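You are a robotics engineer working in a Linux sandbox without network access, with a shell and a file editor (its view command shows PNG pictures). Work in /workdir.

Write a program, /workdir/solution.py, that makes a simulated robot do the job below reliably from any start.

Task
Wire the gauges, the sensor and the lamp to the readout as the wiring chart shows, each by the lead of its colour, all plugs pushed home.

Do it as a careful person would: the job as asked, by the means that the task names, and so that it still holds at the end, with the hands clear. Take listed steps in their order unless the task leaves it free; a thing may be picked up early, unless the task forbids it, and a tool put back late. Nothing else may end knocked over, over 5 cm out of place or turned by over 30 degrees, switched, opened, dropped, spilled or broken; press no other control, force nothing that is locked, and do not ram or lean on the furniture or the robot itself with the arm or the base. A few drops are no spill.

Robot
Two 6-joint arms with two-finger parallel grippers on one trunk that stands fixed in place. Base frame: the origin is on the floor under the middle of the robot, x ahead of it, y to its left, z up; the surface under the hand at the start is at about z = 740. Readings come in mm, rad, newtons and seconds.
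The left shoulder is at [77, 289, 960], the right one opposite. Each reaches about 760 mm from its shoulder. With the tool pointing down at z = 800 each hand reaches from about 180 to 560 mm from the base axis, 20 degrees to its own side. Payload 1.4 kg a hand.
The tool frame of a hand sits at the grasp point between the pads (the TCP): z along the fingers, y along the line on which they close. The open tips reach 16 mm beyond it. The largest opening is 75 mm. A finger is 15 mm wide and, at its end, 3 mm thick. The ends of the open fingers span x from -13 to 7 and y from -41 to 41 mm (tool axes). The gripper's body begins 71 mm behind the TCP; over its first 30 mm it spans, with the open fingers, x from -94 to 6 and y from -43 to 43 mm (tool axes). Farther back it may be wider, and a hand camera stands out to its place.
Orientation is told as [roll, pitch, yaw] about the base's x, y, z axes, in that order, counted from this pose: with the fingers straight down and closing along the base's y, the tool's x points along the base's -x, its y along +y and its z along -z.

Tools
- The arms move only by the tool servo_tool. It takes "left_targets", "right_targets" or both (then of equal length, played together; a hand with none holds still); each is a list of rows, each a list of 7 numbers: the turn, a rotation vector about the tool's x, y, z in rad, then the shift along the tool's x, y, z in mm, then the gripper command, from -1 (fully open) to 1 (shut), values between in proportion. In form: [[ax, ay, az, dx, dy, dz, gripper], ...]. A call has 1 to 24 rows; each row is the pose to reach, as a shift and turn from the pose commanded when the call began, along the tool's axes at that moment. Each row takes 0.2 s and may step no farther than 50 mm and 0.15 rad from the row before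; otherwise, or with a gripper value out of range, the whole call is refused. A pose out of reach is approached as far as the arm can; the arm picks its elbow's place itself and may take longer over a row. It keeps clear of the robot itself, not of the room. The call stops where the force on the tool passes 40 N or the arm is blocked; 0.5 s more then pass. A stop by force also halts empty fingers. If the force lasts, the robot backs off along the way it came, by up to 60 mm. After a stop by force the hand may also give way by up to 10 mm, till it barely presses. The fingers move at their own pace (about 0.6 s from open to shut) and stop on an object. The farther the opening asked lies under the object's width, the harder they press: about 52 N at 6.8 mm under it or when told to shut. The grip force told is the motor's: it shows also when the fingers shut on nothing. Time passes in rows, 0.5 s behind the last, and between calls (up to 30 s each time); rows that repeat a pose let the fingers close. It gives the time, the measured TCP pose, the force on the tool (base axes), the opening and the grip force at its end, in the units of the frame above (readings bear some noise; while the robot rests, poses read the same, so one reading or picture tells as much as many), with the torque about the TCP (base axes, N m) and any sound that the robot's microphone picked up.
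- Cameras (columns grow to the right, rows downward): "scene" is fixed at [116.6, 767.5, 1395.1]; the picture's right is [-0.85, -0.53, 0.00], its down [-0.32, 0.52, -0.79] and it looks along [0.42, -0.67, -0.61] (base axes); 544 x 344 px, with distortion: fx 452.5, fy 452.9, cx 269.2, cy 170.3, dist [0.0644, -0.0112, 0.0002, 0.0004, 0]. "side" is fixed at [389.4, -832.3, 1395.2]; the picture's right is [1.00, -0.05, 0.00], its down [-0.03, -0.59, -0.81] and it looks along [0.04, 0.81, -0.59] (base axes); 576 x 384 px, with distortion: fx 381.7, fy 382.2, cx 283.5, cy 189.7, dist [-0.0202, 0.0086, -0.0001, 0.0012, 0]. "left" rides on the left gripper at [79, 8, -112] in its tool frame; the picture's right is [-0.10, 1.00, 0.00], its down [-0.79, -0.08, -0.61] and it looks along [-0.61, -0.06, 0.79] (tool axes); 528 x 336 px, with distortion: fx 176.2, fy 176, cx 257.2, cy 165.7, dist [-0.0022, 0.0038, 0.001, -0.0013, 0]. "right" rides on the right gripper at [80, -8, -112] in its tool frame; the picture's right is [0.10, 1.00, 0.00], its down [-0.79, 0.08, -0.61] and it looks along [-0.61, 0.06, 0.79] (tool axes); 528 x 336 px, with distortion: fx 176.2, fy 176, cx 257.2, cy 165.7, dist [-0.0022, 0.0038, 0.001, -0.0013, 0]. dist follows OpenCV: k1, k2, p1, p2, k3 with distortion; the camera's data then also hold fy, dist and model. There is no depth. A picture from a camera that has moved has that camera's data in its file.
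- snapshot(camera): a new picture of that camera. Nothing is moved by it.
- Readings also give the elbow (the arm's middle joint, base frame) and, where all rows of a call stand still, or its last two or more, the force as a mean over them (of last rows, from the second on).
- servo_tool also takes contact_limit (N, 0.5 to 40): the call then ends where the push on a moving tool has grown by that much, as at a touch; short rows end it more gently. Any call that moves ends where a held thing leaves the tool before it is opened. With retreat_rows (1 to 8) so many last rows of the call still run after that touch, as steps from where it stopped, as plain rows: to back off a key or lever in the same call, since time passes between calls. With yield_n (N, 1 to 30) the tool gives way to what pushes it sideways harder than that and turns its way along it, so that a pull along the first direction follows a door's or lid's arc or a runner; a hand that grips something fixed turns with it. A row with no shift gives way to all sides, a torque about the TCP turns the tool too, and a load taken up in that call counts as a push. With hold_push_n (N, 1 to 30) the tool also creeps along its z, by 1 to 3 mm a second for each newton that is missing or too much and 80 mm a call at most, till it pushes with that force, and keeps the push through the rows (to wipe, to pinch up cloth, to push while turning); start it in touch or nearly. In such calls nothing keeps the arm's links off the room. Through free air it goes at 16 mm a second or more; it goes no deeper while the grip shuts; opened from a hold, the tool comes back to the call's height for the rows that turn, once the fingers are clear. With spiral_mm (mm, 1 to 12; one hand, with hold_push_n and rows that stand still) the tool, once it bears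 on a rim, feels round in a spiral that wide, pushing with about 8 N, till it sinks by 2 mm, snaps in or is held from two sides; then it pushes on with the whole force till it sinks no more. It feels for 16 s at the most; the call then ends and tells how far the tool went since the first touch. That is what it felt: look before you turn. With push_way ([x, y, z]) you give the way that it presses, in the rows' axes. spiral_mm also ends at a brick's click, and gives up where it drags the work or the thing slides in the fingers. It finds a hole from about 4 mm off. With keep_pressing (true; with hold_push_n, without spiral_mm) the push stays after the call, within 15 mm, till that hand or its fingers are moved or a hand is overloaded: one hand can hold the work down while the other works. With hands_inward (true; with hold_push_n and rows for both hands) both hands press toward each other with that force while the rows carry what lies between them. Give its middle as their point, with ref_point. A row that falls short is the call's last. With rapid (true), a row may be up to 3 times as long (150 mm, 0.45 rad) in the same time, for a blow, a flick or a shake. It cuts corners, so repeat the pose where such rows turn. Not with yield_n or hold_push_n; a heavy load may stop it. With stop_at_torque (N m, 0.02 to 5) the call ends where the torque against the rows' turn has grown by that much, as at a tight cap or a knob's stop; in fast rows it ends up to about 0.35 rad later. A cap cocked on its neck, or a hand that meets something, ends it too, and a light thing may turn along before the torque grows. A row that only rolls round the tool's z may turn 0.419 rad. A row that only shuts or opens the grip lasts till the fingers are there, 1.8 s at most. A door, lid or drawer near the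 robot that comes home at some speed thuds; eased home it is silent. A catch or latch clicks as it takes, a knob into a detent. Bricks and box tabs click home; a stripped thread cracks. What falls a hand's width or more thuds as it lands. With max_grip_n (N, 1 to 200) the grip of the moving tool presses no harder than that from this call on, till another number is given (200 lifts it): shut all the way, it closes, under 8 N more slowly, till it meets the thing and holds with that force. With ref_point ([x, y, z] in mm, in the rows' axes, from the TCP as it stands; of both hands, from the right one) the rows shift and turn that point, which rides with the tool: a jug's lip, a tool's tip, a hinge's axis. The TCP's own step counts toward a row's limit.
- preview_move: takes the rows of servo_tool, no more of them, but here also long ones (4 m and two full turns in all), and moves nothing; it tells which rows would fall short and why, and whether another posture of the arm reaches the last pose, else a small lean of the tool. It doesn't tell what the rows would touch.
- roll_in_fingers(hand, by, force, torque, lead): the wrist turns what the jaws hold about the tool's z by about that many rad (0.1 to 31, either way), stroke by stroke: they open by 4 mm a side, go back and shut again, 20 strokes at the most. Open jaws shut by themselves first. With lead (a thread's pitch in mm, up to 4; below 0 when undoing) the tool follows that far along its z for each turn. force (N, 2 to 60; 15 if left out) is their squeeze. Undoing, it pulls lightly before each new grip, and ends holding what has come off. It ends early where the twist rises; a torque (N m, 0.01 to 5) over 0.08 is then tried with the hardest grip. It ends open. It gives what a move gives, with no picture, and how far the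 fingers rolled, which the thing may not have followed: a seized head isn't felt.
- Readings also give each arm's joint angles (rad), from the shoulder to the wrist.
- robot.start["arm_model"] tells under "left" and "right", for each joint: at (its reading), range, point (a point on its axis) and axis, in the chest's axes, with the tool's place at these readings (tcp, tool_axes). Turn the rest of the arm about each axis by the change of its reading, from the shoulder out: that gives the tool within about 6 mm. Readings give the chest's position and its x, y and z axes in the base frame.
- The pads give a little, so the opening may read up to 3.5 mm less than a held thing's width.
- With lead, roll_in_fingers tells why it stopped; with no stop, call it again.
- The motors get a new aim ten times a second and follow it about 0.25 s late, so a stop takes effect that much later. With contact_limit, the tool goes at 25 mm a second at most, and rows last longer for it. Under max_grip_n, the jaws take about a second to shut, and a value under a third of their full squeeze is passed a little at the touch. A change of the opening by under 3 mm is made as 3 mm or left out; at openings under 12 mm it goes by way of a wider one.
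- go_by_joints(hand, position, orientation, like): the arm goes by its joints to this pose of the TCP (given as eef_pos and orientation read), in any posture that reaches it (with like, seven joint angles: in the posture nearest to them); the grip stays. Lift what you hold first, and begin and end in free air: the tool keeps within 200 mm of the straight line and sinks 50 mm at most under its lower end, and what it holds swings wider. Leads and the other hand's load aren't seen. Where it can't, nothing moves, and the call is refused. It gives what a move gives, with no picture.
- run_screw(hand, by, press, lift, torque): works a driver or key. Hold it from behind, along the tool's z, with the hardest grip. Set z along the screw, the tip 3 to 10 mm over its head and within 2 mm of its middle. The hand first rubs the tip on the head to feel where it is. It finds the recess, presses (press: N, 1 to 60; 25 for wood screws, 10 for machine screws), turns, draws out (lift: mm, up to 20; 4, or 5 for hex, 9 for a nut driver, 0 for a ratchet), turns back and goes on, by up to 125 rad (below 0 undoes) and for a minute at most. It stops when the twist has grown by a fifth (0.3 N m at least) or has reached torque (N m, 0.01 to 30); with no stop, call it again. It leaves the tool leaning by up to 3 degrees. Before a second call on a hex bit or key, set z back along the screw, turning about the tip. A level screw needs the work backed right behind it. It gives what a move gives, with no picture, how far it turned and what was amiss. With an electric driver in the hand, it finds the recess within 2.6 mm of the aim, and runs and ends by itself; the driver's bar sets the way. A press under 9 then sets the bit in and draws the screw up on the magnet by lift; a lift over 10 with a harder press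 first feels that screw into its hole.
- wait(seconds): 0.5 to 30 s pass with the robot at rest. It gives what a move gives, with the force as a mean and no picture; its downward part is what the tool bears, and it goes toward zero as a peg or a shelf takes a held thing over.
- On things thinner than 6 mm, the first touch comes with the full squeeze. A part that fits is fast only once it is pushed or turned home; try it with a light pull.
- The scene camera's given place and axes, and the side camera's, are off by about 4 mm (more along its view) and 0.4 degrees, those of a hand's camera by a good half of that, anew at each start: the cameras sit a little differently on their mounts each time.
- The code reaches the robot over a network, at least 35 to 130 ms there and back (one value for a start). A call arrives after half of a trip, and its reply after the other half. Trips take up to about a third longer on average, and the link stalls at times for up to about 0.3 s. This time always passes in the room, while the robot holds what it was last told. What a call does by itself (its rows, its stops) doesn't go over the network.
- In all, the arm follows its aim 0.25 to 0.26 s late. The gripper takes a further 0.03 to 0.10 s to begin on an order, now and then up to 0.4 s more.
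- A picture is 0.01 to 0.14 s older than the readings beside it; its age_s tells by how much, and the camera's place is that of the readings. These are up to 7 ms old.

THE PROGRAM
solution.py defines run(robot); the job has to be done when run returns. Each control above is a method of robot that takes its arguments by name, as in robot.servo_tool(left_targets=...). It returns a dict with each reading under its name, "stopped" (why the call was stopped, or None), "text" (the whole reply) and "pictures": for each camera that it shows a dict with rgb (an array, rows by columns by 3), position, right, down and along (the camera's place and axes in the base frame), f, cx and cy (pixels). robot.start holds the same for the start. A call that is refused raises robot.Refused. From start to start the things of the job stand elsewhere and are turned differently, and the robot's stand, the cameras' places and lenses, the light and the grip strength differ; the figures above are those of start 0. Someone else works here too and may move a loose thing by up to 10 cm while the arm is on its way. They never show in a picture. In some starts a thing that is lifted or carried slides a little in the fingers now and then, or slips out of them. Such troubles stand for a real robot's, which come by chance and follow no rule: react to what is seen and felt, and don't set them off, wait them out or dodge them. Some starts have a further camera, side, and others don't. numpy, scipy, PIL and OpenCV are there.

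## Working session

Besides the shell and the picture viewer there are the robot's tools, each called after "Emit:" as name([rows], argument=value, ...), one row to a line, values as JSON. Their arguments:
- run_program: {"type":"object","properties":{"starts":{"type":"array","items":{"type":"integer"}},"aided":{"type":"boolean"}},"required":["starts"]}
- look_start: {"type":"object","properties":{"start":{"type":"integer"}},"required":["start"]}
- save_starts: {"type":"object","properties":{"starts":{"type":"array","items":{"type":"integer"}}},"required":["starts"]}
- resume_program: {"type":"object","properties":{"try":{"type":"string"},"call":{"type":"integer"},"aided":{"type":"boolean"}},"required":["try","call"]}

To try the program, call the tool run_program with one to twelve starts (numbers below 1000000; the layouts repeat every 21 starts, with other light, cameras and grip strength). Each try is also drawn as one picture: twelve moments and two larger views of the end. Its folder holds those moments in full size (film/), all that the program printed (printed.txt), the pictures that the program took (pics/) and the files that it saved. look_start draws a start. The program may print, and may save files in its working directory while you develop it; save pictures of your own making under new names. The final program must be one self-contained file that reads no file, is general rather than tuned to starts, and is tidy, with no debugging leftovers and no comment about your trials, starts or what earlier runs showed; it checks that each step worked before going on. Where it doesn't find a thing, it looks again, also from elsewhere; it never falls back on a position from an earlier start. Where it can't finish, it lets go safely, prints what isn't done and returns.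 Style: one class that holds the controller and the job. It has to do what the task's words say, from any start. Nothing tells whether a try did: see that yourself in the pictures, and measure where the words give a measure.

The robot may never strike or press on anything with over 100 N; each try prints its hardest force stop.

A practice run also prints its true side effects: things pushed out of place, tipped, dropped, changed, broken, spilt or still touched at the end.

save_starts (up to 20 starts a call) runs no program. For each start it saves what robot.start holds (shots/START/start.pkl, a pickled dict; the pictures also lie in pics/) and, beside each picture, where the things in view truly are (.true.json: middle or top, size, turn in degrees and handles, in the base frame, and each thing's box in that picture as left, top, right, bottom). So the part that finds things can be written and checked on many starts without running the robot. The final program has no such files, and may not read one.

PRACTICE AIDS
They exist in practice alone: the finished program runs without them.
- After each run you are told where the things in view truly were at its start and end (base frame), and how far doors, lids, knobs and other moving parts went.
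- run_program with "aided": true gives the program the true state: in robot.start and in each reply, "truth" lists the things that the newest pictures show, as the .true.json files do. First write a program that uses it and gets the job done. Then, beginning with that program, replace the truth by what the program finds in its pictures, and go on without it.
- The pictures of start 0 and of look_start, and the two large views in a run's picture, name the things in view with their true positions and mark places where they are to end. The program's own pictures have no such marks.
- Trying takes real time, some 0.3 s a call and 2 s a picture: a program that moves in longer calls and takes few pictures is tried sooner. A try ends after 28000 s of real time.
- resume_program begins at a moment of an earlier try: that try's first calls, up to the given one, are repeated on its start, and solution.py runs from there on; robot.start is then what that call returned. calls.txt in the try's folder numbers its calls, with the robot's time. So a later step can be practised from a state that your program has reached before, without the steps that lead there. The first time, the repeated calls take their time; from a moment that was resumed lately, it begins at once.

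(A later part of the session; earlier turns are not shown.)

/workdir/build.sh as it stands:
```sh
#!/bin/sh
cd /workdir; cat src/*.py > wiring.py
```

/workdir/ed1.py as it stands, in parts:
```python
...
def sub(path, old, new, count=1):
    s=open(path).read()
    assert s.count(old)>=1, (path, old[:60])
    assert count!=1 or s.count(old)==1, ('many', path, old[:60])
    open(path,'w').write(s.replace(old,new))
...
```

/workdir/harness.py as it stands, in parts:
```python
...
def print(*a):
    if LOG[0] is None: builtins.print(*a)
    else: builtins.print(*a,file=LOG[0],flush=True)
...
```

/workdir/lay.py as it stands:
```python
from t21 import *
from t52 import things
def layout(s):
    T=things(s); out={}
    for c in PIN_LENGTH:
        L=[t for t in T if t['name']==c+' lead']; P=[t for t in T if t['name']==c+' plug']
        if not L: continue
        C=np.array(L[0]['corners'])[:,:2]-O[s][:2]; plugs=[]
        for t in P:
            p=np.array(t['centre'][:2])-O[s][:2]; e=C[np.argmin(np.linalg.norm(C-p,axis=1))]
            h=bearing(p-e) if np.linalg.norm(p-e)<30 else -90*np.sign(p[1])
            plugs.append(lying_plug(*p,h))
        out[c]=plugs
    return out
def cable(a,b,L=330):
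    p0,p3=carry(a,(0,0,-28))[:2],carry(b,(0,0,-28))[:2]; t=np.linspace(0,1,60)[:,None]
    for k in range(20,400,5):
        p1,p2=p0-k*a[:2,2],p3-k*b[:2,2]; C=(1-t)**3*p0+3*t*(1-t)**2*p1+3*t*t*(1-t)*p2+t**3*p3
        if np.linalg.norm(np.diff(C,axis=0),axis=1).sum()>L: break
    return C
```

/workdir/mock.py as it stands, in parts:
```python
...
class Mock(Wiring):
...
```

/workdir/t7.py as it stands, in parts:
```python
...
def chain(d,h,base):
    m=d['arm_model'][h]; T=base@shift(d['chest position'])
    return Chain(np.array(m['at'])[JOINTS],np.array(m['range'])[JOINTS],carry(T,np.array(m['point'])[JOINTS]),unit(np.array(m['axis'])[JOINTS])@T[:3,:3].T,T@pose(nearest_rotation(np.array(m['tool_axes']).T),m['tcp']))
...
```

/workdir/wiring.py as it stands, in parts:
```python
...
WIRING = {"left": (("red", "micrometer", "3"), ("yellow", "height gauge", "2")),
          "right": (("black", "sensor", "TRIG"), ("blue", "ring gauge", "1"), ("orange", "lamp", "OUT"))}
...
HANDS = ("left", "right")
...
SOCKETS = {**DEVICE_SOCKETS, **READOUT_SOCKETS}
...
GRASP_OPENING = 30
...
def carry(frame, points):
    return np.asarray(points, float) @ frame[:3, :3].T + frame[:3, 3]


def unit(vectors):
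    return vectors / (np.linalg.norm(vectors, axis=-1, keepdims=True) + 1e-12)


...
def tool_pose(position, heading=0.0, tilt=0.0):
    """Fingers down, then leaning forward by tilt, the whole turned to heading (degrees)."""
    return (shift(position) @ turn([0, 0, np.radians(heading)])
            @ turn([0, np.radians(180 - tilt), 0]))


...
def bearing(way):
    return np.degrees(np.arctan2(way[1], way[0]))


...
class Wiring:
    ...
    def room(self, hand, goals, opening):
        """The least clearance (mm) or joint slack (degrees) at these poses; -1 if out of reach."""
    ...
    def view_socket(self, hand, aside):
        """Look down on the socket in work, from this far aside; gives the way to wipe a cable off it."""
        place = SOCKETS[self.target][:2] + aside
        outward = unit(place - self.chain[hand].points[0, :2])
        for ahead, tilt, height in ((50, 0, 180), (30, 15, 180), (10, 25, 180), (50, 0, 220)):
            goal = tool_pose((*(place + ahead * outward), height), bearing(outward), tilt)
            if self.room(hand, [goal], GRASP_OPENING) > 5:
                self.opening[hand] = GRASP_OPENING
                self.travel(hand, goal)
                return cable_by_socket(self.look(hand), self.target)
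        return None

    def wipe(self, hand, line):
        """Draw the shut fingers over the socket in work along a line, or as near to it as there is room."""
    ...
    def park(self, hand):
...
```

```bash
cd /workdir && sed -n 696,1150p src/30_job.py; cat src/40_run.py
```

```text
    def plan_socket(self, hand, name):
        """The socket's frame, turned about its axis and leant a little to give the arm room.

        At the readout the slack hangs in the hand's heading, so that should not point at its other end.
        """
        headings, crosswise = np.zeros(1), 0
        if name in READOUT_SOCKETS:
            headings = SIDE[hand] * np.arange(-195, 111, 5)
            crosswise = np.minimum(np.abs(wrap(headings - bearing(self.tether - SOCKETS[name]))), 50) / 5
        for lean in (0, 3, -3):
            frames = [shift(SOCKETS[name]) @ turn([0, 0, np.radians(heading)])
                      @ pose(socket_frame(name)[:3, :3]) @ turn([0, np.radians(lean), 0])
                      for heading in headings]
            rooms = np.array([self.room_to_plug(hand, frame) for frame in frames])
            rating = (rooms + np.convolve(rooms, np.ones(5) / 10)[2:-2] + crosswise
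                      - 15 * (SIDE[hand] * headings < -90))
            if rooms.max() > ROOM_TO_PLUG:
                return frames[np.argmax(np.where(rooms > ROOM_TO_PLUG, rating, -np.inf))]
        raise Trouble(f"there is no room for the {hand} hand at socket {name}")

    def pin_goal(self, hand, socket, place):
        """The tool's pose that has the pin's tip at a place in the socket's frame."""
        return socket @ shift(place) @ inverse(self.held[hand] @ pin_tip(self.colour))

    def pin_place(self, hand, socket):
        tool = nudge(self.where(hand), FLEX * difference(self.read(hand), self.aim[hand]))
        return (inverse(socket) @ tool @ self.held[hand] @ pin_tip(self.colour))[:3, 3]

    def press(self, hand, socket, spot, force, rocking=0):
        """Push the pin on at a spot, rocking it round the socket's mouth; gives its depth."""
        depth = max(self.pin_place(hand, socket)[2], -1) + 1.2 * np.sign(force + 0.1)
        around = np.linspace(0, 2 * np.pi, 6, endpoint=False) if rocking else []
        leans = [(rocking * np.cos(a), rocking * np.sin(a), 0) for a in around] + [(0, 0, 0)]
        self.bear(hand, [self.pin_goal(hand, socket @ turn(lean), (*spot, depth)) for lean in leans],
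                  socket[:3, 3], force * socket[:3, 2])
        return self.pin_place(hand, socket)[2]

    def probe(self, hand, socket, spot):
        """How deep the pin goes at this spot under a light push."""
        for depth in (-8, -4):
            self.glide(hand, self.pin_goal(hand, socket, (*spot, depth)))
        for force in (0, 2):
            depth = self.press(hand, socket, spot, force)
        for _ in range(8):
            before, depth = depth, self.press(hand, socket, spot, 4)
            if depth < before + 0.7:
                break
        return self.press(hand, socket, spot, 6)

    def back_off(self, hand, socket, depth):
        """Take the push off the pin and draw it back to this depth."""
        place = (*self.pin_place(hand, socket)[:2], depth)
        self.bear(hand, [self.pin_goal(hand, socket, place)], socket[:3, 3], np.zeros(3))

    def approach(self, hand, socket):
        """Bring the pin before the socket; at the readout from beyond it, so that the slack falls behind."""
        goal = self.pin_goal(hand, socket, (0, 0, -30))
        if self.target in READOUT_SOCKETS:
            away = unit(socket[:2, 3] - self.tether[:2])
            for beyond, height in product((60, 40, 20, 0), range(200, 19, -10)):
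                start = shift(*beyond * away, height) @ goal
                if (self.spare_lead(start, self.held[hand]) > 12
                        and self.room(hand, [start, *between(start, goal, 30, 1)], 16) > 6):
                    self.travel(hand, start)
                    self.look(hand)
                    self.glide(hand, goal)
                    return
        self.travel(hand, goal)

    def line_up(self, hand, socket):
        """See where the plug sits in the fingers, and feel how far off the housing's face is.

        Tells whether both agree and leave the hand room.
        """
        self.check_held(hand)
        self.glide(hand, self.pin_goal(hand, socket, (0, 0, -14)))
        sight = self.check_held(hand)
        short = self.probe(hand, socket, BESIDE)
        self.back_off(hand, socket, min(short, 8) - 6)
        if abs(short) > 9:
            return False
        self.held[hand] = squared(shift(-short * sight / (sight @ self.held[hand][:3, 2]))
                                  @ self.held[hand])
        if abs(self.held[hand][0, 3] - GRIP_POINT[0]) > 6:
            raise Trouble(f"the {self.colour} plug sits badly in the fingers")
        return self.room_to_plug(hand, socket) > 0.5

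    def push_home(self, hand, socket, spot):
        """Push harder and harder while the pin goes in; gives that force, and the depth once it eases."""
        for force in PUSHES:
            depth = self.press(hand, socket, spot, force, ROCKING)
            if "snap" in self.heard or self.reading["stopped"] or not 1.5 + force / 20 < depth < 22:
                break
        if "snap" in self.heard:
            self.press(hand, socket, spot, LAST_PUSH, ROCKING / 2)
        return force, self.press(hand, socket, spot, 6, ROCKING / 2)

    def draw_out(self, hand, socket, spot):
        """Pull harder and harder, but ease off once the pin gives, lest the soft arm spring back."""
        force, depth = 2, self.pin_place(hand, socket)[2]
        for _ in range(14):
            before, depth = depth, self.press(hand, socket, spot, -force, ROCKING)
            if depth < 0:
                break
            force = force / 2 + 2 if depth < before - 3 else min(force + 4, PUSHES[-1])
        self.heard.clear()

    def sweep(self, hand, socket, line):
        """Wipe cables from round a socket of the readout with the pin, passing beside the hole."""
        way = unit(line)
        for (back, share), aside in product(((18, 1), (13, 1), (18, 0.6), (13, 0.6), (13, 0.35)), (7, -7)):
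            down = shift(-aside * way[1], aside * way[0], 0) @ self.pin_goal(hand, socket, (0, 0, 0))
            start, end = -back * way, share * line
            stroke = [shift(*place, z) @ down for place, z in ((start, 20), (start, 0), (end, 0), (end, 20))]
            if self.room(hand, stroke, 16) > 0:
                self.glide(hand, *stroke, self.pin_goal(hand, socket, (0, 0, -25)), step=8)
                break

    def seat(self, hand, socket, sweeps):
        """Feel for the socket and push the plug in; tells whether it is home, else it is out again.

        A plug that sticks on the way, or snaps but springs back, has a cable under it.
        """
        if not self.line_up(hand, socket):
            return False
        for spot in SEARCH:
            if self.probe(hand, socket, spot) > 1.2:
                spot = self.pin_place(hand, socket)[:2]
                self.heard.discard("snap")
                force, depth = self.push_home(hand, socket, spot)
                snapped = "snap" in self.heard
                easily = force <= self.fair_push or self.target in DEVICE_SOCKETS
                if snapped and easily and depth > PIN_LENGTH[self.colour] - SPRING_BACK:
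                    for force in (LAST_PUSH, 0):
                        self.press(hand, socket, spot, force)
                    return True
                if snapped or depth > 4:
                    self.fair_push += 2 * snapped
                    self.draw_out(hand, socket, spot)
                    self.back_off(hand, socket, -20)
                    if not sweeps:
                        return False
                    socket = socket @ shift(*spot, 0)
                    self.sweep(hand, socket, np.multiply(sweeps[0], (1, SIDE[hand])))
                    return self.seat(hand, socket, sweeps[1:])
            self.back_off(hand, socket, -6)
        return False

    def insert(self, hand):
        """Put the held plug into the socket in work and let go."""
        if self.tether is None:
            self.hoist(hand, SOCKETS[self.target][:2])
        for sweeps in SWEEPS:
            socket = self.plan_socket(hand, self.target)
            self.approach(hand, socket)
            if "pop" in self.heard:
                raise Trouble("a plug has come out")
            if self.seat(hand, socket, sweeps if self.target in READOUT_SOCKETS else ()):
                break
            self.glide(hand, self.pin_goal(hand, socket, (0, 0, -30)))
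        else:
            raise Trouble(f"the {self.colour} plug did not go home")
        self.let_go(hand, RELEASE_OPENING)
        self.seated[self.target] = self.colour
        for back in (30, 22, 14):
            away = [shift(0, 0, height) @ self.where(hand) @ shift(0, 0, -back) for height in (15, 60)]
            if self.room(hand, away, RELEASE_OPENING) > 1:
                break
        self.glide(hand, *away)

    # ------------------------------------------------------------ the job

    def inspect(self):
        """Look whether the plugs that were put in are still there, and strike off those that are not."""
        shares = {name: [] for name in self.seated}
        for hand in HANDS:
            self.park(hand)
        for hand in HANDS:
            with suppress(Trouble):
                for _ in self.tour(hand, CHECKPOINTS):
                    view = self.look(hand)
                    for name, colour in self.seated.items():
                        shares[name].append(seated_share(view, name, colour))
            self.park(hand)
        for name, seen in shares.items():
            if np.mean([0.4, *(share for share in seen if share is not None)]) < 0.3:
                print(f"The {self.seated.pop(name)} plug has come out at {name}.")
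        self.heard.clear()

    def recover(self, hand):
        """Lay down whatever the hand still holds, and lift the hand clear."""
        with suppress(Trouble):
            if self.held[hand] is not None:
                self.put_down(hand)
        if self.opening[hand] == 0:
            self.let_go(hand, GRASP_OPENING)

    def park(self, hand):
        goal = tool_pose((-60, SIDE[hand] * 420, 200), SIDE[hand] * 10)
        self.opening[hand] = GRASP_OPENING
        for _ in range(3):
            with suppress(Trouble):
                if apart(self.where(hand), goal) > 30:
                    self.travel(hand, goal)
                return
            with suppress(Trouble):
                self.glide(hand, shift(0, 0, 30) @ self.where(hand))

    def wire_lead(self, hand, colour, device, socket):
        """Plug a lead in at its instrument and then at the readout."""
        self.colour, self.target, cleared = colour, None, False
        for _ in range(ATTEMPTS):
            empty = [name for name in (device, socket) if name not in self.seated]
            if not empty:
                return
            if empty[0] != self.target:
                self.target, other = empty[0], socket if empty[0] == device else device
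                self.tether = carry(socket_frame(other), (0, 0, -44)) if other in self.seated else None
                failures, self.fair_push, self.loose, self.rests = 0, USUAL_PUSH, [], []
            try:
                if not cleared and self.target in READOUT_SOCKETS:
                    cleared = True
                    self.clear_socket(hand)
                if self.fetch(hand, failures):
                    cleared = False
                    self.insert(hand)
                failures = 0
            except Trouble as trouble:
                print(f"Trying again: {trouble}.")
                failures = 0 if self.held[hand] is not None else failures + 1
                self.loose = trouble.plugs
                self.recover(hand)
            if "pop" in self.heard:
                self.inspect()

    def wire(self):
        if not self.find_bench():
            print("Not done: the readout and the instruments were not found.")
            return
        for hand in HANDS:
            self.park(hand)
        for _ in range(2):
            for hand in HANDS:
                for lead in WIRING[hand]:
                    self.wire_lead(hand, *lead)
                self.park(hand)
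            self.inspect()
            if len(self.seated) == len(SOCKETS):
                break
        empty = [name for name in SOCKETS if name not in self.seated]
        print(f"Not done: no plug is in at {', '.join(empty)}." if empty else "All plugs are home.")


def run(robot):
    Wiring(robot).wire()
```

```bash
cd /workdir && cat src/00_head.py; cat ed1.py; cat lg3.py
```

```text
"""Wire the gauges, the sensor and the lamp to the readout.

Each lead is found with a hand's camera, plugged in at its instrument and then at the readout.
A plug counts as home once it is heard to snap in and is felt to stay in.

All planning is done in the bench frame: its origin is on the table under the middle of the
readout, x points at the instruments and z up.  Lengths are in mm, poses are 4 x 4 matrices.
A plug's frame sits in the middle of its body, with z along the pin and y across the fingers.
"""
from contextlib import suppress
from dataclasses import dataclass, replace
from itertools import islice, product

import cv2
import numpy as np
from scipy.spatial.transform import Rotation

# The wiring chart, in an order that leaves each hand room beside the plugs that are already in.
WIRING = {"left": (("red", "micrometer", "3"), ("yellow", "height gauge", "2")),
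          "right": (("black", "sensor", "TRIG"), ("blue", "ring gauge", "1"), ("orange", "lamp", "OUT"))}

# ---------------------------------------------------------------- the robot

HANDS = ("left", "right")
SIDE = {"left": 1, "right": -1}
JOINTS = [0, 1, 3, 4, 5, 6]                     # the readings carry one dummy joint
STIFFNESS = np.array([330e3, 400e3, 300e3, 16e3, 15e3, 15e3])      # N mm / rad
FLEX = 0.11                                     # the links bend by this share of what the joints give
FULL_OPENING = 75.0
GRIP_POINT = np.array([-3.0, 0.0, 9.0])         # the middle of the pads' hold on a plug
FINGERTIPS = np.array([(5.5, 0, 16), (-6, 0, 16)])                 # the corners of the fingers' ends
# Stretches of an open finger's outline as its camera sees it.
FINGER_EDGES = np.array([[(-21.2, 37.5, -3.7), (-7.5, 37.5, 12.9)],
                         [(-5, 37.5, 15.3), (3, 37.5, 16)], [(5, 41.2, 14), (5, 44.9, -6)]])
SHELF = (-200, 162, -440, 440, 800, 875)        # x0, x1, y0, y1, z0, z1 in the base frame

# ---------------------------------------------------------------- the bench and the leads

TABLE_HEIGHT = 740.0
TABLE = (-105, 595, -600, 600)                  # boxes are x0, x1, y0, y1 and, if given, the height
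HOUSINGS = {
    "readout": (-52, 52, -110, 110, 41),
    "height gauge": (165, 275, 155, 255, 64),
    "micrometer": (165, 255, 15, 125, 64),
    "ring gauge": (165, 255, -95, -15, 64),
    "sensor": (165, 235, -180, -120, 64),
    "lamp": (165, 235, -265, -205, 64),
}
HOUSING_ROUNDING = 3.0
DISPLAY = (-42, -14, -22, 98)
# What stands on the housings, and the room that the chart may take.
FITTINGS = ((205, 268, 175, 235, 200), (205, 245, -15, 118, 112), (200, 252, -82, -28, 86),
            (202, 226, -176, -124, 110), (190, 236, -258, -212, 184))
CHART_ROOM = (310, 600, -215, 345, 330)

DEVICE_SOCKETS = {name: (165, (box[2] + box[3]) / 2, 34)
                  for name, box in HOUSINGS.items() if name != "readout"}
READOUT_SOCKETS = {name: (30, y, 41)
                   for name, y in zip(("1", "2", "3", "TRIG", "OUT"), (80, 40, 0, -40, -80))}
SOCKETS = {**DEVICE_SOCKETS, **READOUT_SOCKETS}
WIDE_SOCKETS = ("sensor", "lamp", "TRIG", "OUT")

HUES = {"red": 2, "orange": 24.5, "yellow": 48, "blue": 221, "green": 135}
PIN_LENGTH = {"yellow": 14, "red": 14, "blue": 14, "black": 10, "orange": 10}
PLUG_HALF = np.array([8.0, 8.0, 16.0])
PLUG_ROUNDING = 3.0
SLEEVE_RADIUS = 5.0
LEAD_RADIUS = 2.5
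LEAD_SPAN = 280                                 # of the cable between the sleeves, not quite taut
ARCHES = (80, 170)                              # how far aside and how high a wired lead may stand

# ---------------------------------------------------------------- how the job is done

# Where the left hand looks over the table from (the right one is its mirror): x, y, z, heading, tilt.
VIEWPOINTS = ((50, 290, 160, 0, 0), (90, 290, 160, -50, 5), (-30, 370, 110, 0, 5), (200, 370, 150, -10, 10),
              (30, 130, 170, 50, 0), (90, 450, 110, -50, 5))
CHECKPOINTS = ((30, 110, 210, 0, 15), VIEWPOINTS[0])
REGISTER_TRIES = 5
LEAST_BACKING = 15                              # for a view of the bench to count as a fix
MAP_STEP = 2.5
MAP_SHAPE = (481, 281)

# Ways to take a lying plug or cable, as the tool's tilt and its turn from the pin's heading.
FOR_DEVICE = [(40, 0), (35, 0), (40, 15), (40, -15), (40, 30), (40, -30)]
FOR_READOUT = [(47, 0), (44, 0), (46, 15), (46, -15), (46, 30), (46, -30)]
FROM_BEHIND = [(tilt, 0) for tilt in (25, 15, 5)]
FROM_AHEAD = [(tilt, 180) for tilt in (15, 30, 0, 40, -15)]
ASKEW = [(tilt, yaw) for yaw in (25, -25, 45, -45) for tilt in (20, 35, 45)]
CABLE_WAYS = [(tilt, side * yaw) for yaws, tilts in (((0, 180), (20, 30, 8)), ((25, 155), (20, 30)),
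                                                     ((0, 180, 25, 155, 45, 135, 62, 118), (44,)))
              for yaw in yaws for side in (1, -1)[:1 + bool(yaw % 180)] for tilt in tilts]
HOVER = 65
GRASP_OPENING = 30
RELEASE_OPENING = 25
PLUG_WIDTHS = (12.5, 22)                        # between the fingers, flat or on edge
FLAT_WIDTH = 16.8
THINNEST = 0.6                                  # fingers closer than this hold nothing
REGRIP_ROLL = np.radians(22)
CRANE_HEIGHT = 400                              # from here a lead hangs free of the table,
OVERHANG = 80                                   # with its far end this much behind the held plug

ROOM_TO_PLUG = 2
BESIDE = (0, 9)                                 # where the pin feels for the face round a socket
SEARCH = ((0, 0), (3, 0), (-3, 0), (1.5, 2.6), (-1.5, -2.6), (-1.5, 2.6), (1.5, -2.6), (6, 0), (-6, 0))
ROCKING = np.radians(3)
PUSHES = (10, 14, 18, 22, 26, 30)               # N
LAST_PUSH = 20                                  # once a plug has snapped in
USUAL_PUSH = 22                                 # at the readout, a plug that needs more stands on a cable,
SPRING_BACK = 1.9                               # and so does one that stays this far out
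FOOTPRINT = 12.5                                # no cable may lie this near to a socket of the readout
WIPES = (55, 80, -60, -90)                      # the fingers' strokes against one that is seen there,
WIPE_START = 17                                 # which begin this far before the socket
# The pin's strokes against one that is felt, in two rounds: forward, outward.
SWEEPS = (((0, 50), (36, 6)), ((-30, 10), (25, 40)))
ATTEMPTS = 24                                   # for one lead


class Trouble(Exception):
    """A step did not work out; the job may try it again, knowing of these plugs on the table."""

    def __init__(self, message, plugs=()):
        super().__init__(message)
        self.plugs = list(plugs)


# ---------------------------------------------------------------- geometry

def pose(rotation=np.eye(3), position=(0, 0, 0)):
    result = np.eye(4)
    result[:3, :3], result[:3, 3] = rotation, position
    return result


def shift(x, y=None, z=None):
    return pose(position=x if y is None else (x, y, z))


def turn(vector):
    return pose(cv2.Rodrigues(np.asarray(vector, float))[0])


def screw(twist):
    """The pose for a shift (mm) and a rotation vector (rad), given as six numbers."""
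    return shift(twist[:3]) @ turn(twist[3:])


def twist_of(frame):
    return np.r_[frame[:3, 3], cv2.Rodrigues(frame[:3, :3])[0].ravel()]


def inverse(frame):
    return pose(frame[:3, :3].T, -frame[:3, :3].T @ frame[:3, 3])


def carry(frame, points):
    return np.asarray(points, float) @ frame[:3, :3].T + frame[:3, 3]


def unit(vectors):
    return vectors / (np.linalg.norm(vectors, axis=-1, keepdims=True) + 1e-12)


def nearest_rotation(matrix):
    u, _, vt = np.linalg.svd(np.asarray(matrix, float))
    return u @ vt


def tool_pose(position, heading=0.0, tilt=0.0):
    """Fingers down, then leaning forward by tilt, the whole turned to heading (degrees)."""
    return (shift(position) @ turn([0, 0, np.radians(heading)])
            @ turn([0, np.radians(180 - tilt), 0]))


def lying_plug(x, y, heading):
    return tool_pose((x, y, PLUG_HALF[0]), heading, 90)


def heading_of(frame):
    return np.degrees(np.arctan2(-frame[0, 1], frame[1, 1]))


def unrolled(plug):
    """The plug turned about its pin till its sides are upright."""
    return tool_pose(plug[:3, 3], bearing(plug[:2, 2]), np.degrees(np.arccos(-plug[2, 2])))


def roll_of(plug):
    """How far (degrees, 45 at the most) a plug is turned about its pin from lying flat."""
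    return (bearing((inverse(unrolled(plug)) @ plug)[:2, 0]) + 45) % 90 - 45


def bearing(way):
    return np.degrees(np.arctan2(way[1], way[0]))


def wrap(degrees):
    return (degrees + 180) % 360 - 180


def sizes(millimetres, degrees):
    """Six numbers to scale a twist by, from one or three lengths and one or three angles."""
    return np.r_[np.ones(3) * millimetres, np.radians(np.ones(3) * degrees)]


def nudge(frame, twist):
    """The frame shifted, and turned about its own origin, in the outer axes."""
    return pose(turn(twist[3:])[:3, :3] @ frame[:3, :3], frame[:3, 3] + twist[:3])


def difference(frame, other):
    """The nudge that takes `other` to `frame`."""
    return np.r_[frame[:3, 3] - other[:3, 3], twist_of(frame @ inverse(other))[3:]]


def between(start, end, millimetres, radians):
    """Poses on the straight way to `end`, no farther apart than this."""
    way = difference(end, start)
    count = int(max(np.linalg.norm(way[:3]) / millimetres, np.linalg.norm(way[3:]) / radians)) + 1
    return [nudge(start, way * k / count) for k in range(1, count + 1)]


def apart(frame, other):
    return np.linalg.norm(frame[:2, 3] - other[:2, 3])


def pin_angle(held):
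    """How far (degrees) a held plug's pin is turned from the fingers toward the camera."""
    return np.degrees(np.arctan2(held[0, 2], held[2, 2]))


def opening_for(way):
    """The fingers need more room round what lies askew between them."""
    return min(GRASP_OPENING + 0.35 * abs(wrap(2 * way[1])), FULL_OPENING)


def pin_tip(colour):
    return shift(0, 0, PLUG_HALF[2] + PIN_LENGTH[colour])


def squared(held):
    """A plug's pose in the tool frame once the fingers have centred and aligned it."""
    return shift(held[0, 3], 0, held[2, 3]) @ turn([0, np.radians(pin_angle(held)), 0])


def box_limits(boxes, floor=0):
    """Lower and upper corners of boxes that stand on the table, or at this height."""
    boxes = np.array(list(boxes), float)
    return np.c_[boxes[:, [0, 2]], np.full(len(boxes), floor)], boxes[:, [1, 3, 4]]


def box_distance(points, low, high):
    """From each point to the nearest box; below zero inside one."""
    gap = np.maximum(low - points[..., None, :], points[..., None, :] - high)
    return (np.linalg.norm(np.maximum(gap, 0), axis=-1) + np.minimum(gap.max(-1), 0)).min(-1)


def hidden(points, eye, low, high):
    """Which points lie behind or inside one of the boxes, seen from the eye."""
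    way = (eye - points)[..., None, :] + 1e-9
    a, b = (low - points[..., None, :]) / way, (high - points[..., None, :]) / way
    enter, leave = np.minimum(a, b).max(-1), np.maximum(a, b).min(-1)
    return ((leave > np.maximum(enter, 0)) & (enter < 1)).any(-1)


def box_outline(centre, half, rounding, eye, spacing):
    """Points and directions on the edges that the eye sees of a rounded box.

    The third result tells which of them are on its silhouette.
    """
    points, ways, outer = [], [], []
    for axis in range(3):
        a, b = (axis + 1) % 3, (axis + 2) % 3
        reach = half[axis] - rounding - 0.5
        steps = np.linspace(-reach, reach, max(3, int(2 * reach / spacing)))
        for sign_a, sign_b in ((1, 1), (1, -1), (-1, 1), (-1, -1)):
            out = np.zeros(3)
            out[a], out[b] = sign_a, sign_b
            core = centre + out * (half - rounding)
            facing = (eye - core) * out
            seen = int(facing[a] > rounding) + int(facing[b] > rounding)
            if not seen:
                continue
            way = np.eye(3)[axis]
            normal = unit(out if seen == 2 else np.cross(way, eye - core))
            normal = normal * np.sign(normal @ out)
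            points += [core + rounding * normal + s * way for s in steps]
            ways += [way] * len(steps)
            outer += [seen == 1] * len(steps)
    return np.array(points), np.array(ways), np.array(outer)


def hand_spheres(opening):
    """Spheres (x, y, z, radius) that wrap the gripper and its camera, in the tool frame."""
    gap = opening / 2
    finger = [(2, 1.5, 13, 3.5), (-4, 1.5, 13, 3.5), (1, 3, 2, 6), (-12, 3, 1, 6), (-3, 6, -16, 10),
              (-23, 5, -16, 9), (-8, 10, -42, 15), (-42, 9, -38, 13), (-66, 8, -50, 10),
              (-87, 6, -58, 8)]
    fingers = [(x, side * (gap + y), z, r) for x, y, z, r in finger for side in (1, -1)]
    body = [(x, y, -76, 16) for x in (-10, -44, -78) for y in (-30, 0, 30)]
    body += [(-44, 0, z, 33) for z in (-105, -140, -175)]
    camera = [(x, 0, -120, 8) for x in (5, 25, 45, 62)] + [(86, 0, -120, 21)]
    return np.array(fingers + body + camera, float)


def hand_hulls(opening):
    """The corners of the two fingers and of their rail, in the tool frame."""
    finger = np.array([(7, 0, 16), (7, 4, 16), (-7, 0, 16), (-7, 4, 16), (6, 0, -62), (6, 28, -55),
                       (6, 28, -86), (-90, 0, -58), (-90, 22, -58)]) + (0, opening / 2, 0)
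    return finger, finger * (1, -1, 1), np.array(list(product((6, -90), (46, -46), (-57, -100))))


@dataclass
class Chain:
    """An arm's joints, as axes in space at the angles `rest`."""

    rest: np.ndarray
    limits: np.ndarray
    points: np.ndarray
    axes: np.ndarray
    tool: np.ndarray

    @classmethod
    def of(cls, model, chest):
        rest, limits, points, axes = (np.array(model[key], float)[JOINTS]
                                      for key in ("at", "range", "point", "axis"))
        tool = pose(nearest_rotation(np.transpose(model["tool_axes"])), model["tcp"])
        return cls(rest, limits, carry(chest, points), unit(axes) @ chest[:3, :3].T, chest @ tool)

    def links(self, angles):
        """The tool's pose, and each joint's point and axis."""
        frame, points, axes = np.eye(4), [], []
        for point, axis, angle in zip(self.points, self.axes, angles - self.rest):
            points.append(frame[:3, :3] @ point + frame[:3, 3])
            axes.append(frame[:3, :3] @ axis)
            rotation = cv2.Rodrigues(axis * angle)[0]
            frame = frame @ pose(rotation, point - rotation @ point)
        return frame @ self.tool, np.array(points), np.array(axes)

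    def jacobian(self, angles):
        tool, points, axes = self.links(angles)
        return tool, np.vstack([np.cross(axes, tool[:3, 3] - points).T, axes.T])

    def solve(self, goal, seed=None):
        """Joint angles for a tool pose, or None if the arm cannot take it."""
        if seed is None:
            offset = goal[:3, 3] - self.points[0]
            azimuth = np.arctan2(offset[1], offset[0])
            roll = (np.radians(heading_of(goal)) - azimuth + np.pi) % (2 * np.pi) - np.pi
            seed = np.array([azimuth * self.axes[0, 2], 0.7, 1.5, 0.5, np.pi / 2,
                             -np.clip(roll, -1.6, 1.6) * self.axes[0, 2]])
        weights = np.array([1, 1, 1, 200, 200, 200.0])
        angles = seed
        for _ in range(25):
            tool, jacobian = self.jacobian(angles)
            error = weights * difference(goal, tool)
            if np.abs(error).max() < 0.05:
                return angles
            jacobian = jacobian * weights[:, None]
            step = np.linalg.solve(jacobian.T @ jacobian + 25 * np.eye(6), jacobian.T @ error)
            angles = np.clip(angles + step * min(1, 0.5 / np.abs(step).max()), *self.limits.T)
        return None

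    def slack(self, angles):
        """How far (degrees) the nearest joint is from its stop."""
        return np.degrees(np.minimum(angles - self.limits[:, 0], self.limits[:, 1] - angles).min())

    def spheres(self, angles, opening):
        """Spheres round the hand, the wrist's motor and the forearm."""
        tool, points, axes = self.links(angles)
        hand = hand_spheres(opening)
        hand[:, :3] = carry(tool, hand[:, :3])
        out = axes[4] * np.sign(axes[4] @ (points[4] - points[5]))
        rim = [np.cos(a) * axes[3] + np.sin(a) * np.cross(out, axes[3]) for a in np.arange(8) * np.pi / 4]
        motor = [(*(points[4] + 20 * out), 32)] + [(*(points[4] + 42 * out + 21 * way), 11) for way in rim]
        arm = [(*(points[3] + points[4]) / 2, 38)]
        arm += [(*(points[3] + s * (points[2] - points[3])), 42) for s in np.linspace(0, 1, 6)]
        return np.vstack([hand, motor, arm])


import re
def sub(path, old, new, count=1):
    s=open(path).read()
    assert s.count(old)>=1, (path, old[:60])
    assert count!=1 or s.count(old)==1, ('many', path, old[:60])
    open(path,'w').write(s.replace(old,new))
def cut(path, start, end, new):
    s=open(path).read()
    a=s.index(start); b=s.index(end,a+1) if end else len(s)
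    open(path,'w').write(s[:a]+new+s[b:])
H,V,P,J='src/00_head.py','src/10_vision.py','src/20_plugs.py','src/30_job.py'
import sys,glob,re
for f in sorted(glob.glob(f'/workdir/runs/{sys.argv[1]}*/log.txt')):
    out=[]
    for l in open(f):
        l=l.strip()
        if l.startswith('DONE'): out.append('[%s %.0f]'%(l[5:9].strip(' t'),float(l.split()[-1])))
        elif l.startswith('Trying'): out.append('<'+re.sub(r'the (\w+ )?(plug|lead|hand) ','',l[14:-1])[:28]+'>')
        elif l.startswith('REST'): out.append('r')
        elif l.startswith(('PINCH','SWEEP','STOP','REACH','TIME')): out.append(l[:5])
        elif l.startswith('SOUND') and 'snap' not in l: out.append(l.split('heard:')[-1].strip()[:12].upper())
        elif l.startswith(('All','Not','The ')): out.append(l)
        elif l.startswith('held') and 'False' in l: out.append('edge')
        elif l.startswith('lined False'): out.append('lineX')
    print(f.split('/')[-2][4:],' '.join(out))
```

```bash
cd /workdir && cat t88.py; grep -n "def cable_by_socket" -A48 src/20_plugs.py; awk 'length>110' wiring.py
```

```text
import sys; sys.argv=sys.argv[:1]
from mock import *
import inspect
from multiprocessing import Pool
def one(n):
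    m=Mock(n,0); out=[]; seen=[]
    wiring.cable_by_socket=lambda v,name: seen.append(1)
    for h in HANDS: m.park(h)
    for hand in HANDS:
        for c,dev,sock in WIRING[hand]:
            m.colour=c; m.seated[dev]=c; m.target=sock; m.w=0; s=''; t0=time.process_time(); worst=0
            for a in range(0,360,45):
                way=np.array([np.cos(np.radians(a)),np.sin(np.radians(a))]); m.log=[]; seen.clear()
                try:
                    m.view_socket(hand,np.zeros(2)); m.view_socket(hand,-70*way); r=m.rows; t0=time.process_time(); m.wipe(hand,55*way); worst=max(worst,time.process_time()-t0)
                    d=m.where(hand)[:2,3]-SOCKETS[sock][:2]
                    s+=('%d'%len(seen) if len(seen)<2 else '')+('.' if m.rows>r else 'X')+('!'+m.log[0] if m.log else '')
                except Trouble as e: s+='T'
            out.append(f'{sock}:{s}({worst:.1f})'); m.seated[sock]=c
        m.park(hand)
    return n,out
with Pool(4) as p:
    for r in p.map(one,range(21)): print(*r)
185:def cable_by_socket(view, name):
186-    """The level way in which to wipe a cable from round a socket of the readout, or None if it is free.
187-
188-    On the white top every cable is a stripe that is dark in one colour at least; what looks
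189-    wider than that is high above it.
190-    """
191-    steps = np.arange(-24, 24.1, 0.5)
192-    grid = np.stack(np.meshgrid(steps, steps, [LEAD_RADIUS]), -1)[:, :, 0]
193-    pixels = view.project(grid + SOCKETS[name])
194-    shade = sample(view.rgb, pixels).min(-1)
195-    around = cv2.morphologyEx(shade, cv2.MORPH_CLOSE, cv2.getStructuringElement(cv2.MORPH_ELLIPSE, (15, 15)))
196-    radius = np.linalg.norm(grid[..., :2], axis=-1)
197-    stripes = (shade < 0.6 * around) & view.sees(pixels) & (radius > 5.5)
198-    if (stripes & (radius < FOOTPRINT)).sum() < 20:
199-        return None
200-    places = grid[stripes & (radius < FOOTPRINT + 3)][:, :2]
201-    across = np.linalg.eigh(np.cov(places.T))[1][:, 0]
202-    return across * np.copysign(1, across @ places.mean(0))
203-
204-
205-def held_edges(plug, up):
206-    """The edges of a held plug that run from finger to finger, as its camera sees them from behind.
207-
208-    Gives points, with the ways that lead off the rear face, for the front of the upper side, the
209-    rear face's upper edge, its lower edge beside the sleeve, and the sleeve's foot.
210-    """
211-    steps = np.linspace(-1, 1, 21)
212-    square = np.array([(a, b, 0) for a in steps for b in steps if max(abs(a), abs(b)) == 1])
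213-    core = square * (PLUG_HALF - PLUG_ROUNDING) @ plug[:3, :3].T
214-    middle, beside = np.linspace(-5, 5, 9), np.array([-6, -5.3, -4.6, 4.6, 5.3, 6])
215-    edges = []
216-    for end, out, columns in ((1, up, middle), (-1, up, middle), (-1, -up, beside)):
217-        aside = columns[:, None] - core[:, 1]
218-        bulge = np.sqrt(np.maximum(PLUG_ROUNDING ** 2 - aside ** 2, 0))
219-        last = np.argmax(core @ out + np.where(bulge > 0, bulge, -99), 1)
220-        points = core[last] + np.outer(bulge[np.arange(len(last)), last], out)
221-        points[:, 1] = columns
222-        edges.append((points + carry(plug, (0, 0, end * (PLUG_HALF[2] - PLUG_ROUNDING))), out))
223-    around = np.linspace(-1, 1, 7)[:, None]
224-    ring = np.cos(around) * unit(up - plug[:3, 2] * (plug[:3, 2] @ up)) + np.sin(around) * (0, 1, 0)
225-    return edges + [(carry(plug, (0, 0, -PLUG_HALF[2])) + SLEEVE_RADIUS * ring, -ring)]
226-
227-
228-def find_held(view, colour, held):
229-    """A held plug's pose, from a view in the tool frame, and how clearly the plug shows.
230-
231-    The view tells the plug's angle and its place across the line of sight; poses close to `held`
232-    are favoured.  The upper side, seen at a slant, is glossy and may have lost its colour.
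233-    """
```

```bash
cd /workdir && cat mock.py; cat > t89.py <<'E'
import sys; sys.argv=sys.argv[:1]
from mock import *
from multiprocessing import Pool
def one(n):
    m=Mock(n,0); out=[]
    for h in HANDS: m.park(h)
    m.seated={'micrometer':'red','3':'red','height gauge':'yellow','2':'yellow','sensor':'black','TRIG':'black','ring gauge':'blue'}
    hand='right'; place=np.array(SOCKETS['1'][:2],float)
    outward=unit(place-m.chain[hand].points[0,:2])
    r=[]
    for ahead,tilt,height in ((50, 0, 180), (30, 15, 180), (10, 25, 180), (50, 0, 220),(-10,35,180),(-30,45,170),(-50,55,170)):
        goal=tool_pose((*(place+ahead*outward),height),bearing(outward),tilt)
        eye=carry(goal,(80,-8,-112))
        r.append('%.0f'%m.room(hand,[goal],GRASP_OPENING))
        if n==0: print(ahead,tilt,height,(eye-SOCKETS['1']).round())
    return n,round(np.linalg.norm(place-m.chain[hand].points[0,:2])),r
with Pool(4) as p:
    for r in p.map(one,range(21)): print(*r)
E
python3 t89.py
```

```text
"""Kinematic dry run of the planning, no physics or pictures."""
import sys,time
from lay import *
import wiring
class Mock(Wiring):
    def __init__(s,n,seed):
        st=pickle.load(open(f'shots/{n}/start.pkl','rb')); s.dice=np.random.default_rng(seed); s.n=n
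        s.to_bench=shift(-O[n][0],-O[n][1],-740)
        chest=s.to_bench@pose(np.transpose(st["chest axes"]),st["chest position"])
        s.chain={h:Chain.of(st['arm_model'][h],chest) for h in HANDS}
        s.q={h:np.array(st[f'{h}_joint angles'])[JOINTS] for h in HANDS}
        s.z={h:s.dice.standard_normal(18)*(seed>0)*np.r_[np.ones(12),np.ones(6)*.3] for h in HANDS}
        s.aim={h:s.read(h) for h in HANDS}; s.opening=dict.fromkeys(HANDS,75.); s.held=dict.fromkeys(HANDS); s.seated={}
        s.maps={c:np.zeros(MAP_SHAPE,np.float32) for c in PIN_LENGTH}; s.charted=np.ones(MAP_SHAPE,bool)
        s.tether=None; s.loose=[]; s.rests=[]; s.heard=set(); s.L=layout(n); s.log=[]; s.rows=0; s.w=15.5; s.robot=s; s.low=99
        for c,P in s.L.items():
            if len(P)==1: P.append(P[0]@shift(0,-75,0))
            s.draw(c)
    def draw(s,c):
        s.maps[c][:]=0
        if len(s.L[c])==2: cv2.polylines(s.maps[c],[map_places(cable(*s.L[c])).round().astype(np.int32)],False,1.,2)
        for p in s.L[c]: cv2.line(s.maps[c],*map_places(carry(p,[(0,0,12),(0,0,-12)])).astype(int).tolist(),1.,6)
    def wait(s,**k): return None
    def find_bench(s): return True
    def angles(s,h): return s.q[h]
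    def read(s,h): return s.chain[h].links(s.q[h])[0]
    def width(s,h): return s.w
    def error(s,h,q): return s.error_causes(h,q)@s.z[h],None
    def look(s,h): pass
    def servo(s,h,poses,pressing=False,**k):
        for p in poses:
            q=s.chain[h].solve(p,s.q[h]); s.rows+=1
            if q is None: s.log.append('UNREACH'); s.aim[h]=s.read(h); return False
            if np.abs(q-s.q[h]).max()>.5: s.log.append('JUMP%.1f'%np.abs(q-s.q[h]).max())
            s.q[h]=q; c=s.clearance(h,q,s.opening[h] or 16)
            if c<-2: s.log.append('HIT%.0f@%s'%(c,inspect.stack(0)[2].function+str(inspect.stack(0)[2].lineno)))
        s.aim[h]=s.read(h); return True
    def survey(s,hand,first):
        for x,y,z,hh,t in np.roll(VIEWPOINTS,-first,0):
            goal=tool_pose((x,SIDE[hand]*y,z),SIDE[hand]*hh,t)
            if s.room(hand,[goal],30)<5: s.log.append(f'noview{x},{y}'); continue
            s.opening[hand]=30; s.travel(hand,goal); s.loose=list(s.L[s.colour]); s.draw(s.colour); yield
    def pick(s,hand,plug,way):
        s.log.append('pick%d/%d'%way); s.opening[hand]=opening_for(way); tool=s.grasp_pose(plug,*way)
        s.travel(hand,shift(0,0,HOVER)@tool); s.glide(hand,tool); s.opening[hand]=0; s.w=15.5; s.lift(hand,inverse(tool)@plug)
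        if s.dice.random()<FORCE and not s.rests: s.log.append('(bad)'); return False
        return True
    def note(s,r): pass
    def inspect(s):
        for hand in HANDS: s.log.append('check%d'%len(list(s.tour(hand,CHECKPOINTS)))); s.park(hand)
    def pinch(s,hand,spot,length,way):
        s.log.append('PINCH%d/%d,d%.0f'%(*way,length)); s.opening[hand]=opening_for(way); tool=s.grasp_pose(spot,*way)
        s.travel(hand,shift(0,0,HOVER)@tool); s.glide(hand,tool); s.opening[hand]=0; s.w=4
        ahead=lying_plug(*tool[:2,3],heading_of(tool)-180*(abs(way[1])>90)); s.rests.append(spot@shift(0,0,min(length,130))); s.B=max(s.L[s.colour],key=lambda p:apart(p,spot)); s.lift(hand,inverse(tool)@ahead@shift(0,0,min(length,130))); return False
    def hoist(s,hand,place):
        super().hoist(hand,place); t=s.where(hand); b=t[:2,3]-80*(t@s.held[hand])[:2,2]; sd=SIDE[hand]
        b=b+(-10,-sd*60)+s.dice.normal(0,20,2); s.B=lying_plug(*b,sd*s.dice.uniform(20,88))
        if VERB: s.log.append('B'+lie(s.B))
    def put_down(s,hand):
        super().put_down(hand); p=s.rests[-1]; s.log.append('rest(%d,%d,h%d)'%(*p[:2,3],heading_of(p))); s.L[s.colour]=[p]+([s.B] if s.tether is None else [])
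    def line_up(s,hand,socket):
        s.glide(hand,s.pin_goal(hand,socket,(0,0,-14))); return True
    def seat(s,hand,socket,*a):
        s.glide(hand,s.pin_goal(hand,socket,(0,0,PIN_LENGTH[s.colour]))); s.L[s.colour]=[s.B] if s.tether is None else []; s.draw(s.colour); s.log.append(f'[{s.target[:4]}'+(' %.0f]'%heading_of(socket) if s.target in READOUT_SOCKETS else ']')); return True
VERB=False; FORCE=float(sys.argv[3]) if len(sys.argv)>3 else 0
if __name__=='__main__':
  for n in eval(sys.argv[1]):
    for seed in eval(sys.argv[2]):
        m=Mock(n,seed); wiring.print=lambda t: m.log.append('<'+t.replace('Trying again: ','')+'>'); t0=time.time(); m.wire()
        out=[]
        for l in m.log:
            if not out or out[-1]!=l: out.append(l)
        builtins.print(n,seed,'%.0fs'%(time.time()-t0),m.rows,' '.join(out).replace('pick40/0 ','').replace('pick47/0 ','').replace('<All plugs are home.>','OK'),flush=True)
0 521 ['-1', '-1', '32', '-1', '56', '69', '54']
1 414 ['-1', '29', '48', '-1', '62', '45', '30']
2 414 ['-1', '30', '48', '-1', '62', '44', '30']
3 484 ['-1', '5', '40', '-1', '60', '61', '45']
4 447 ['-1', '23', '45', '-1', '63', '52', '37']
5 484 ['-1', '5', '40', '-1', '60', '61', '45']
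6 518 ['-1', '-1', '33', '-1', '57', '70', '53']
7 483 ['-1', '7', '40', '-1', '60', '61', '45']
8 483 ['-1', '8', '40', '-1', '60', '61', '45']
9 492 ['-1', '-1', '38', '-1', '60', '63', '47']
10 447 ['-1', '23', '45', '-1', '63', '52', '37']
11 451 ['-1', '22', '44', '-1', '63', '53', '37']
12 562 ['-1', '-1', '-1', '-1', '50', '69', '65']
13 484 ['-1', '-1', '40', '-1', '60', '61', '45']
14 521 ['-1', '-1', '32', '-1', '56', '69', '54']
15 518 ['-1', '-1', '33', '-1', '57', '70', '53']
16 518 ['-1', '-1', '33', '-1', '57', '70', '53']
17 561 ['-1', '-1', '-1', '-1', '50', '69', '64']
18 562 ['-1', '-1', '-1', '-1', '50', '69', '65']
19 376 ['5', '34', '51', '-1', '54', '37', '22']
20 521 ['-1', '-1', '32', '-1', '56', '69', '54']
```

```bash
cd /workdir && python3 - <<'E'
from ed1 import *
sub(J,'''        for ahead, tilt, height in ((50, 0, 180), (30, 15, 180), (10, 25, 180), (50, 0, 220)):
            goal = tool_pose((*(place + ahead * outward), height), bearing(outward), tilt)
            if self.room(hand, [goal], GRASP_OPENING) > 5:''','''        for ahead, tilt in ((50, 0), (30, 15), (10, 25), (10, 35), (-15, 35), (-30, 45)):
            goal = tool_pose((*(place + ahead * outward), 180), bearing(outward), tilt)
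            if self.room(hand, [goal], GRASP_OPENING) > 15:''')
E
sh build.sh; cat > t88b.py <<'E'
import sys; sys.argv=sys.argv[:1]
from mock import *
import inspect, traceback
from multiprocessing import Pool
def one(n):
    m=Mock(n,0); out=[]; seen=[]
    wiring.cable_by_socket=lambda v,name: seen.append(1)
    for h in HANDS: m.park(h)
    for hand in HANDS:
        for c,dev,sock in WIRING[hand]:
            m.colour=c; m.seated[dev]=c; m.target=sock; m.w=0; s=''
            for a in range(0,360,45):
                way=np.array([np.cos(np.radians(a)),np.sin(np.radians(a))]); m.log=[]; seen.clear(); st='a'
                try:
                    m.view_socket(hand,np.zeros(2)); st='b'; m.view_socket(hand,-70*way); r=m.rows; st='w'; m.wipe(hand,55*way)
                    L=[l for l in m.log if not re.match(r'HIT-[2-4]@wipe',l)]
                    s+=('%d'%len(seen) if len(seen)<2 else '')+('.' if m.rows>r else 'X')+('!'+L[0] if L else '')
                except Trouble as e: s+='T'+st+('r' if 'reach' in str(e) else '')
            if s!='........': out.append(f'{sock}:{s}')
            m.seated[sock]=c
        m.park(hand)
    return n,out
import re
with Pool(4) as p:
    for r in p.map(one,range(21)): print(*r)
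E
time python3 t88b.py
```

```text
0 ['2:...!HIT-6@wipe1649.....!HIT-6@wipe1649', 'TRIG:..!HIT-5@wipe1649.....!HIT-5@wipe1649.', '1:..!HIT-5@wipe1649.!HIT-5@wipe1649...!HIT-8@wipe1649..', 'OUT:..!HIT-6@wipe1649.....!HIT-5@wipe1649.']
1 ['3:......Twr.', '2:...!HIT-6@wipe1649.....!HIT-6@wipe1649', 'TRIG:..!HIT-9@wipe1649.....!HIT-5@wipe1649.', '1:..!HIT-6@wipe1649.!HIT-5@wipe1649...!HIT-5@wipe1649..', 'OUT:..!HIT-5@wipe1649..!HIT-5@wipe1649...!HIT-5@wipe1649.']
2 ['3:......Twr.', '2:...!HIT-6@wipe1649.....!HIT-6@wipe1649', 'TRIG:..!HIT-9@wipe1649.....!HIT-5@wipe1649.', '1:..!HIT-6@wipe1649.!HIT-5@wipe1649...!HIT-5@wipe1649..', 'OUT:..!HIT-5@wipe1649..!HIT-5@wipe1649...!HIT-5@wipe1649.']
3 ['2:...!HIT-5@wipe1649.....!HIT-5@wipe1649', 'TRIG:..!HIT-9@wipe1649.....!HIT-5@wipe1649.', '1:..!HIT-6@wipe1649.!HIT-5@wipe1649...!HIT-5@wipe1649..', 'OUT:..!HIT-9@wipe1649.....!HIT-5@wipe1649.']
4 ['2:...!HIT-5@wipe1649.....!HIT-6@wipe1649', 'TRIG:..!HIT-8@wipe1649.....!HIT-5@wipe1649.', '1:..!HIT-6@wipe1649.!HIT-5@wipe1649...!HIT-5@wipe1649..', 'OUT:..!HIT-9@wipe1649.....!HIT-5@wipe1649.']
5 ['2:...!HIT-5@wipe1649.....!HIT-5@wipe1649', 'TRIG:..!HIT-9@wipe1649.....!HIT-5@wipe1649.', '1:..!HIT-6@wipe1649.!HIT-5@wipe1649...!HIT-5@wipe1649..', 'OUT:..!HIT-9@wipe1649.....!HIT-5@wipe1649.']
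6 ['2:...!HIT-6@wipe1649.....!HIT-6@wipe1649', 'TRIG:..!HIT-7@wipe1649.....!HIT-6@wipe1649.', '1:.Twr....!HIT-5@wipe1649..', 'OUT:..!HIT-8@wipe1649.....!HIT-5@wipe1649.']
7 ['2:...!HIT-5@wipe1649.....!HIT-5@wipe1649', 'TRIG:..!HIT-6@wipe1649.....!HIT-6@wipe1649.', '1:..!HIT-6@wipe1649Twr...!HIT-7@wipe1649..', 'OUT:..!HIT-7@wipe1649.....!HIT-6@wipe1649.']
8 ['2:...!HIT-5@wipe1649.....!HIT-5@wipe1649', 'TRIG:..!HIT-6@wipe1649.....!HIT-6@wipe1649.', '1:..!HIT-6@wipe1649Twr...!HIT-7@wipe1649..', 'OUT:..!HIT-7@wipe1649.....!HIT-6@wipe1649.']
9 ['2:...!HIT-5@wipe1649.....!HIT-5@wipe1649', 'TRIG:..!HIT-6@wipe1649.....!HIT-7@wipe1649.', '1:..!HIT-5@wipe1649Twr...!HIT-8@wipe1649..', 'OUT:..!HIT-5@wipe1649.....!HIT-5@wipe1649.']
10 ['2:...!HIT-5@wipe1649.....!HIT-6@wipe1649', 'TRIG:..!HIT-8@wipe1649.....!HIT-5@wipe1649.', '1:..!HIT-6@wipe1649.!HIT-5@wipe1649...!HIT-5@wipe1649..', 'OUT:..!HIT-9@wipe1649.....!HIT-5@wipe1649.']
11 ['2:...!HIT-5@wipe1649.....!HIT-6@wipe1649', 'TRIG:..!HIT-5@wipe1649.....!HIT-5@wipe1649.', '1:..!HIT-5@wipe1649....!HIT-8@wipe1649..', 'OUT:..!HIT-6@wipe1649.....!HIT-6@wipe1649.']
12 ['2:...!HIT-5@wipe1649....!HIT-6@wipe1649.!HIT-8@wipe1649', 'TRIG:..!HIT-6@wipe1649.....!HIT-7@wipe1649.', '1:TwrX.TwrTwTw..', 'OUT:..!HIT-6@wipe1649.....!HIT-5@wipe1649.']
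13 ['2:...!HIT-5@wipe1649.....!HIT-5@wipe1649', 'TRIG:..!HIT-9@wipe1649.....!HIT-5@wipe1649.', '1:..!HIT-6@wipe1649.!HIT-5@wipe1649...!HIT-5@wipe1649..', 'OUT:..!HIT-9@wipe1649.....!HIT-5@wipe1649.']
14 ['2:...!HIT-6@wipe1649.....!HIT-6@wipe1649', 'TRIG:..!HIT-5@wipe1649.....!HIT-5@wipe1649.', '1:.Twr.!HIT-5@wipe1649...!HIT-8@wipe1649..', 'OUT:..!HIT-6@wipe1649.....!HIT-5@wipe1649.']
15 ['2:...!HIT-6@wipe1649.....!HIT-6@wipe1649', 'TRIG:..!HIT-7@wipe1649.....!HIT-6@wipe1649.', '1:.Twr....!HIT-5@wipe1649..', 'OUT:..!HIT-8@wipe1649.....!HIT-5@wipe1649.']
16 ['2:...!HIT-6@wipe1649.....!HIT-6@wipe1649', 'TRIG:..!HIT-7@wipe1649.....!HIT-6@wipe1649.', '1:.Twr....!HIT-5@wipe1649..', 'OUT:..!HIT-8@wipe1649.....!HIT-5@wipe1649.']
17 ['2:...!HIT-5@wipe1649....!HIT-6@wipe1649.!HIT-8@wipe1649', 'TRIG:..!HIT-6@wipe1649.....!HIT-7@wipe1649.', '1:TwrX.TwrTwTw..', 'OUT:..!HIT-6@wipe1649.....!HIT-5@wipe1649.']
18 ['2:...!HIT-5@wipe1649....!HIT-6@wipe1649.!HIT-8@wipe1649', 'TRIG:..!HIT-6@wipe1649.....!HIT-7@wipe1649.', '1:TwrX.TwrTwTw..', 'OUT:..!HIT-6@wipe1649.....!HIT-5@wipe1649.']
19 ['2:...!HIT-5@wipe1649.....!HIT-5@wipe1649', 'TRIG:..!HIT-9@wipe1649.....!HIT-5@wipe1649.', '1:..!HIT-6@wipe1649.!HIT-5@wipe1649...!HIT-5@wipe1649..', 'OUT:..!HIT-5@wipe1649.....!HIT-5@wipe1649.']
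20 ['2:...!HIT-6@wipe1649.....!HIT-6@wipe1649', 'TRIG:..!HIT-5@wipe1649.....!HIT-5@wipe1649.', '1:.Twr.!HIT-5@wipe1649...!HIT-8@wipe1649..', 'OUT:..!HIT-6@wipe1649.....!HIT-5@wipe1649.']
real	2m9.896s
user	4m14.975s
sys	0m0.451s
```

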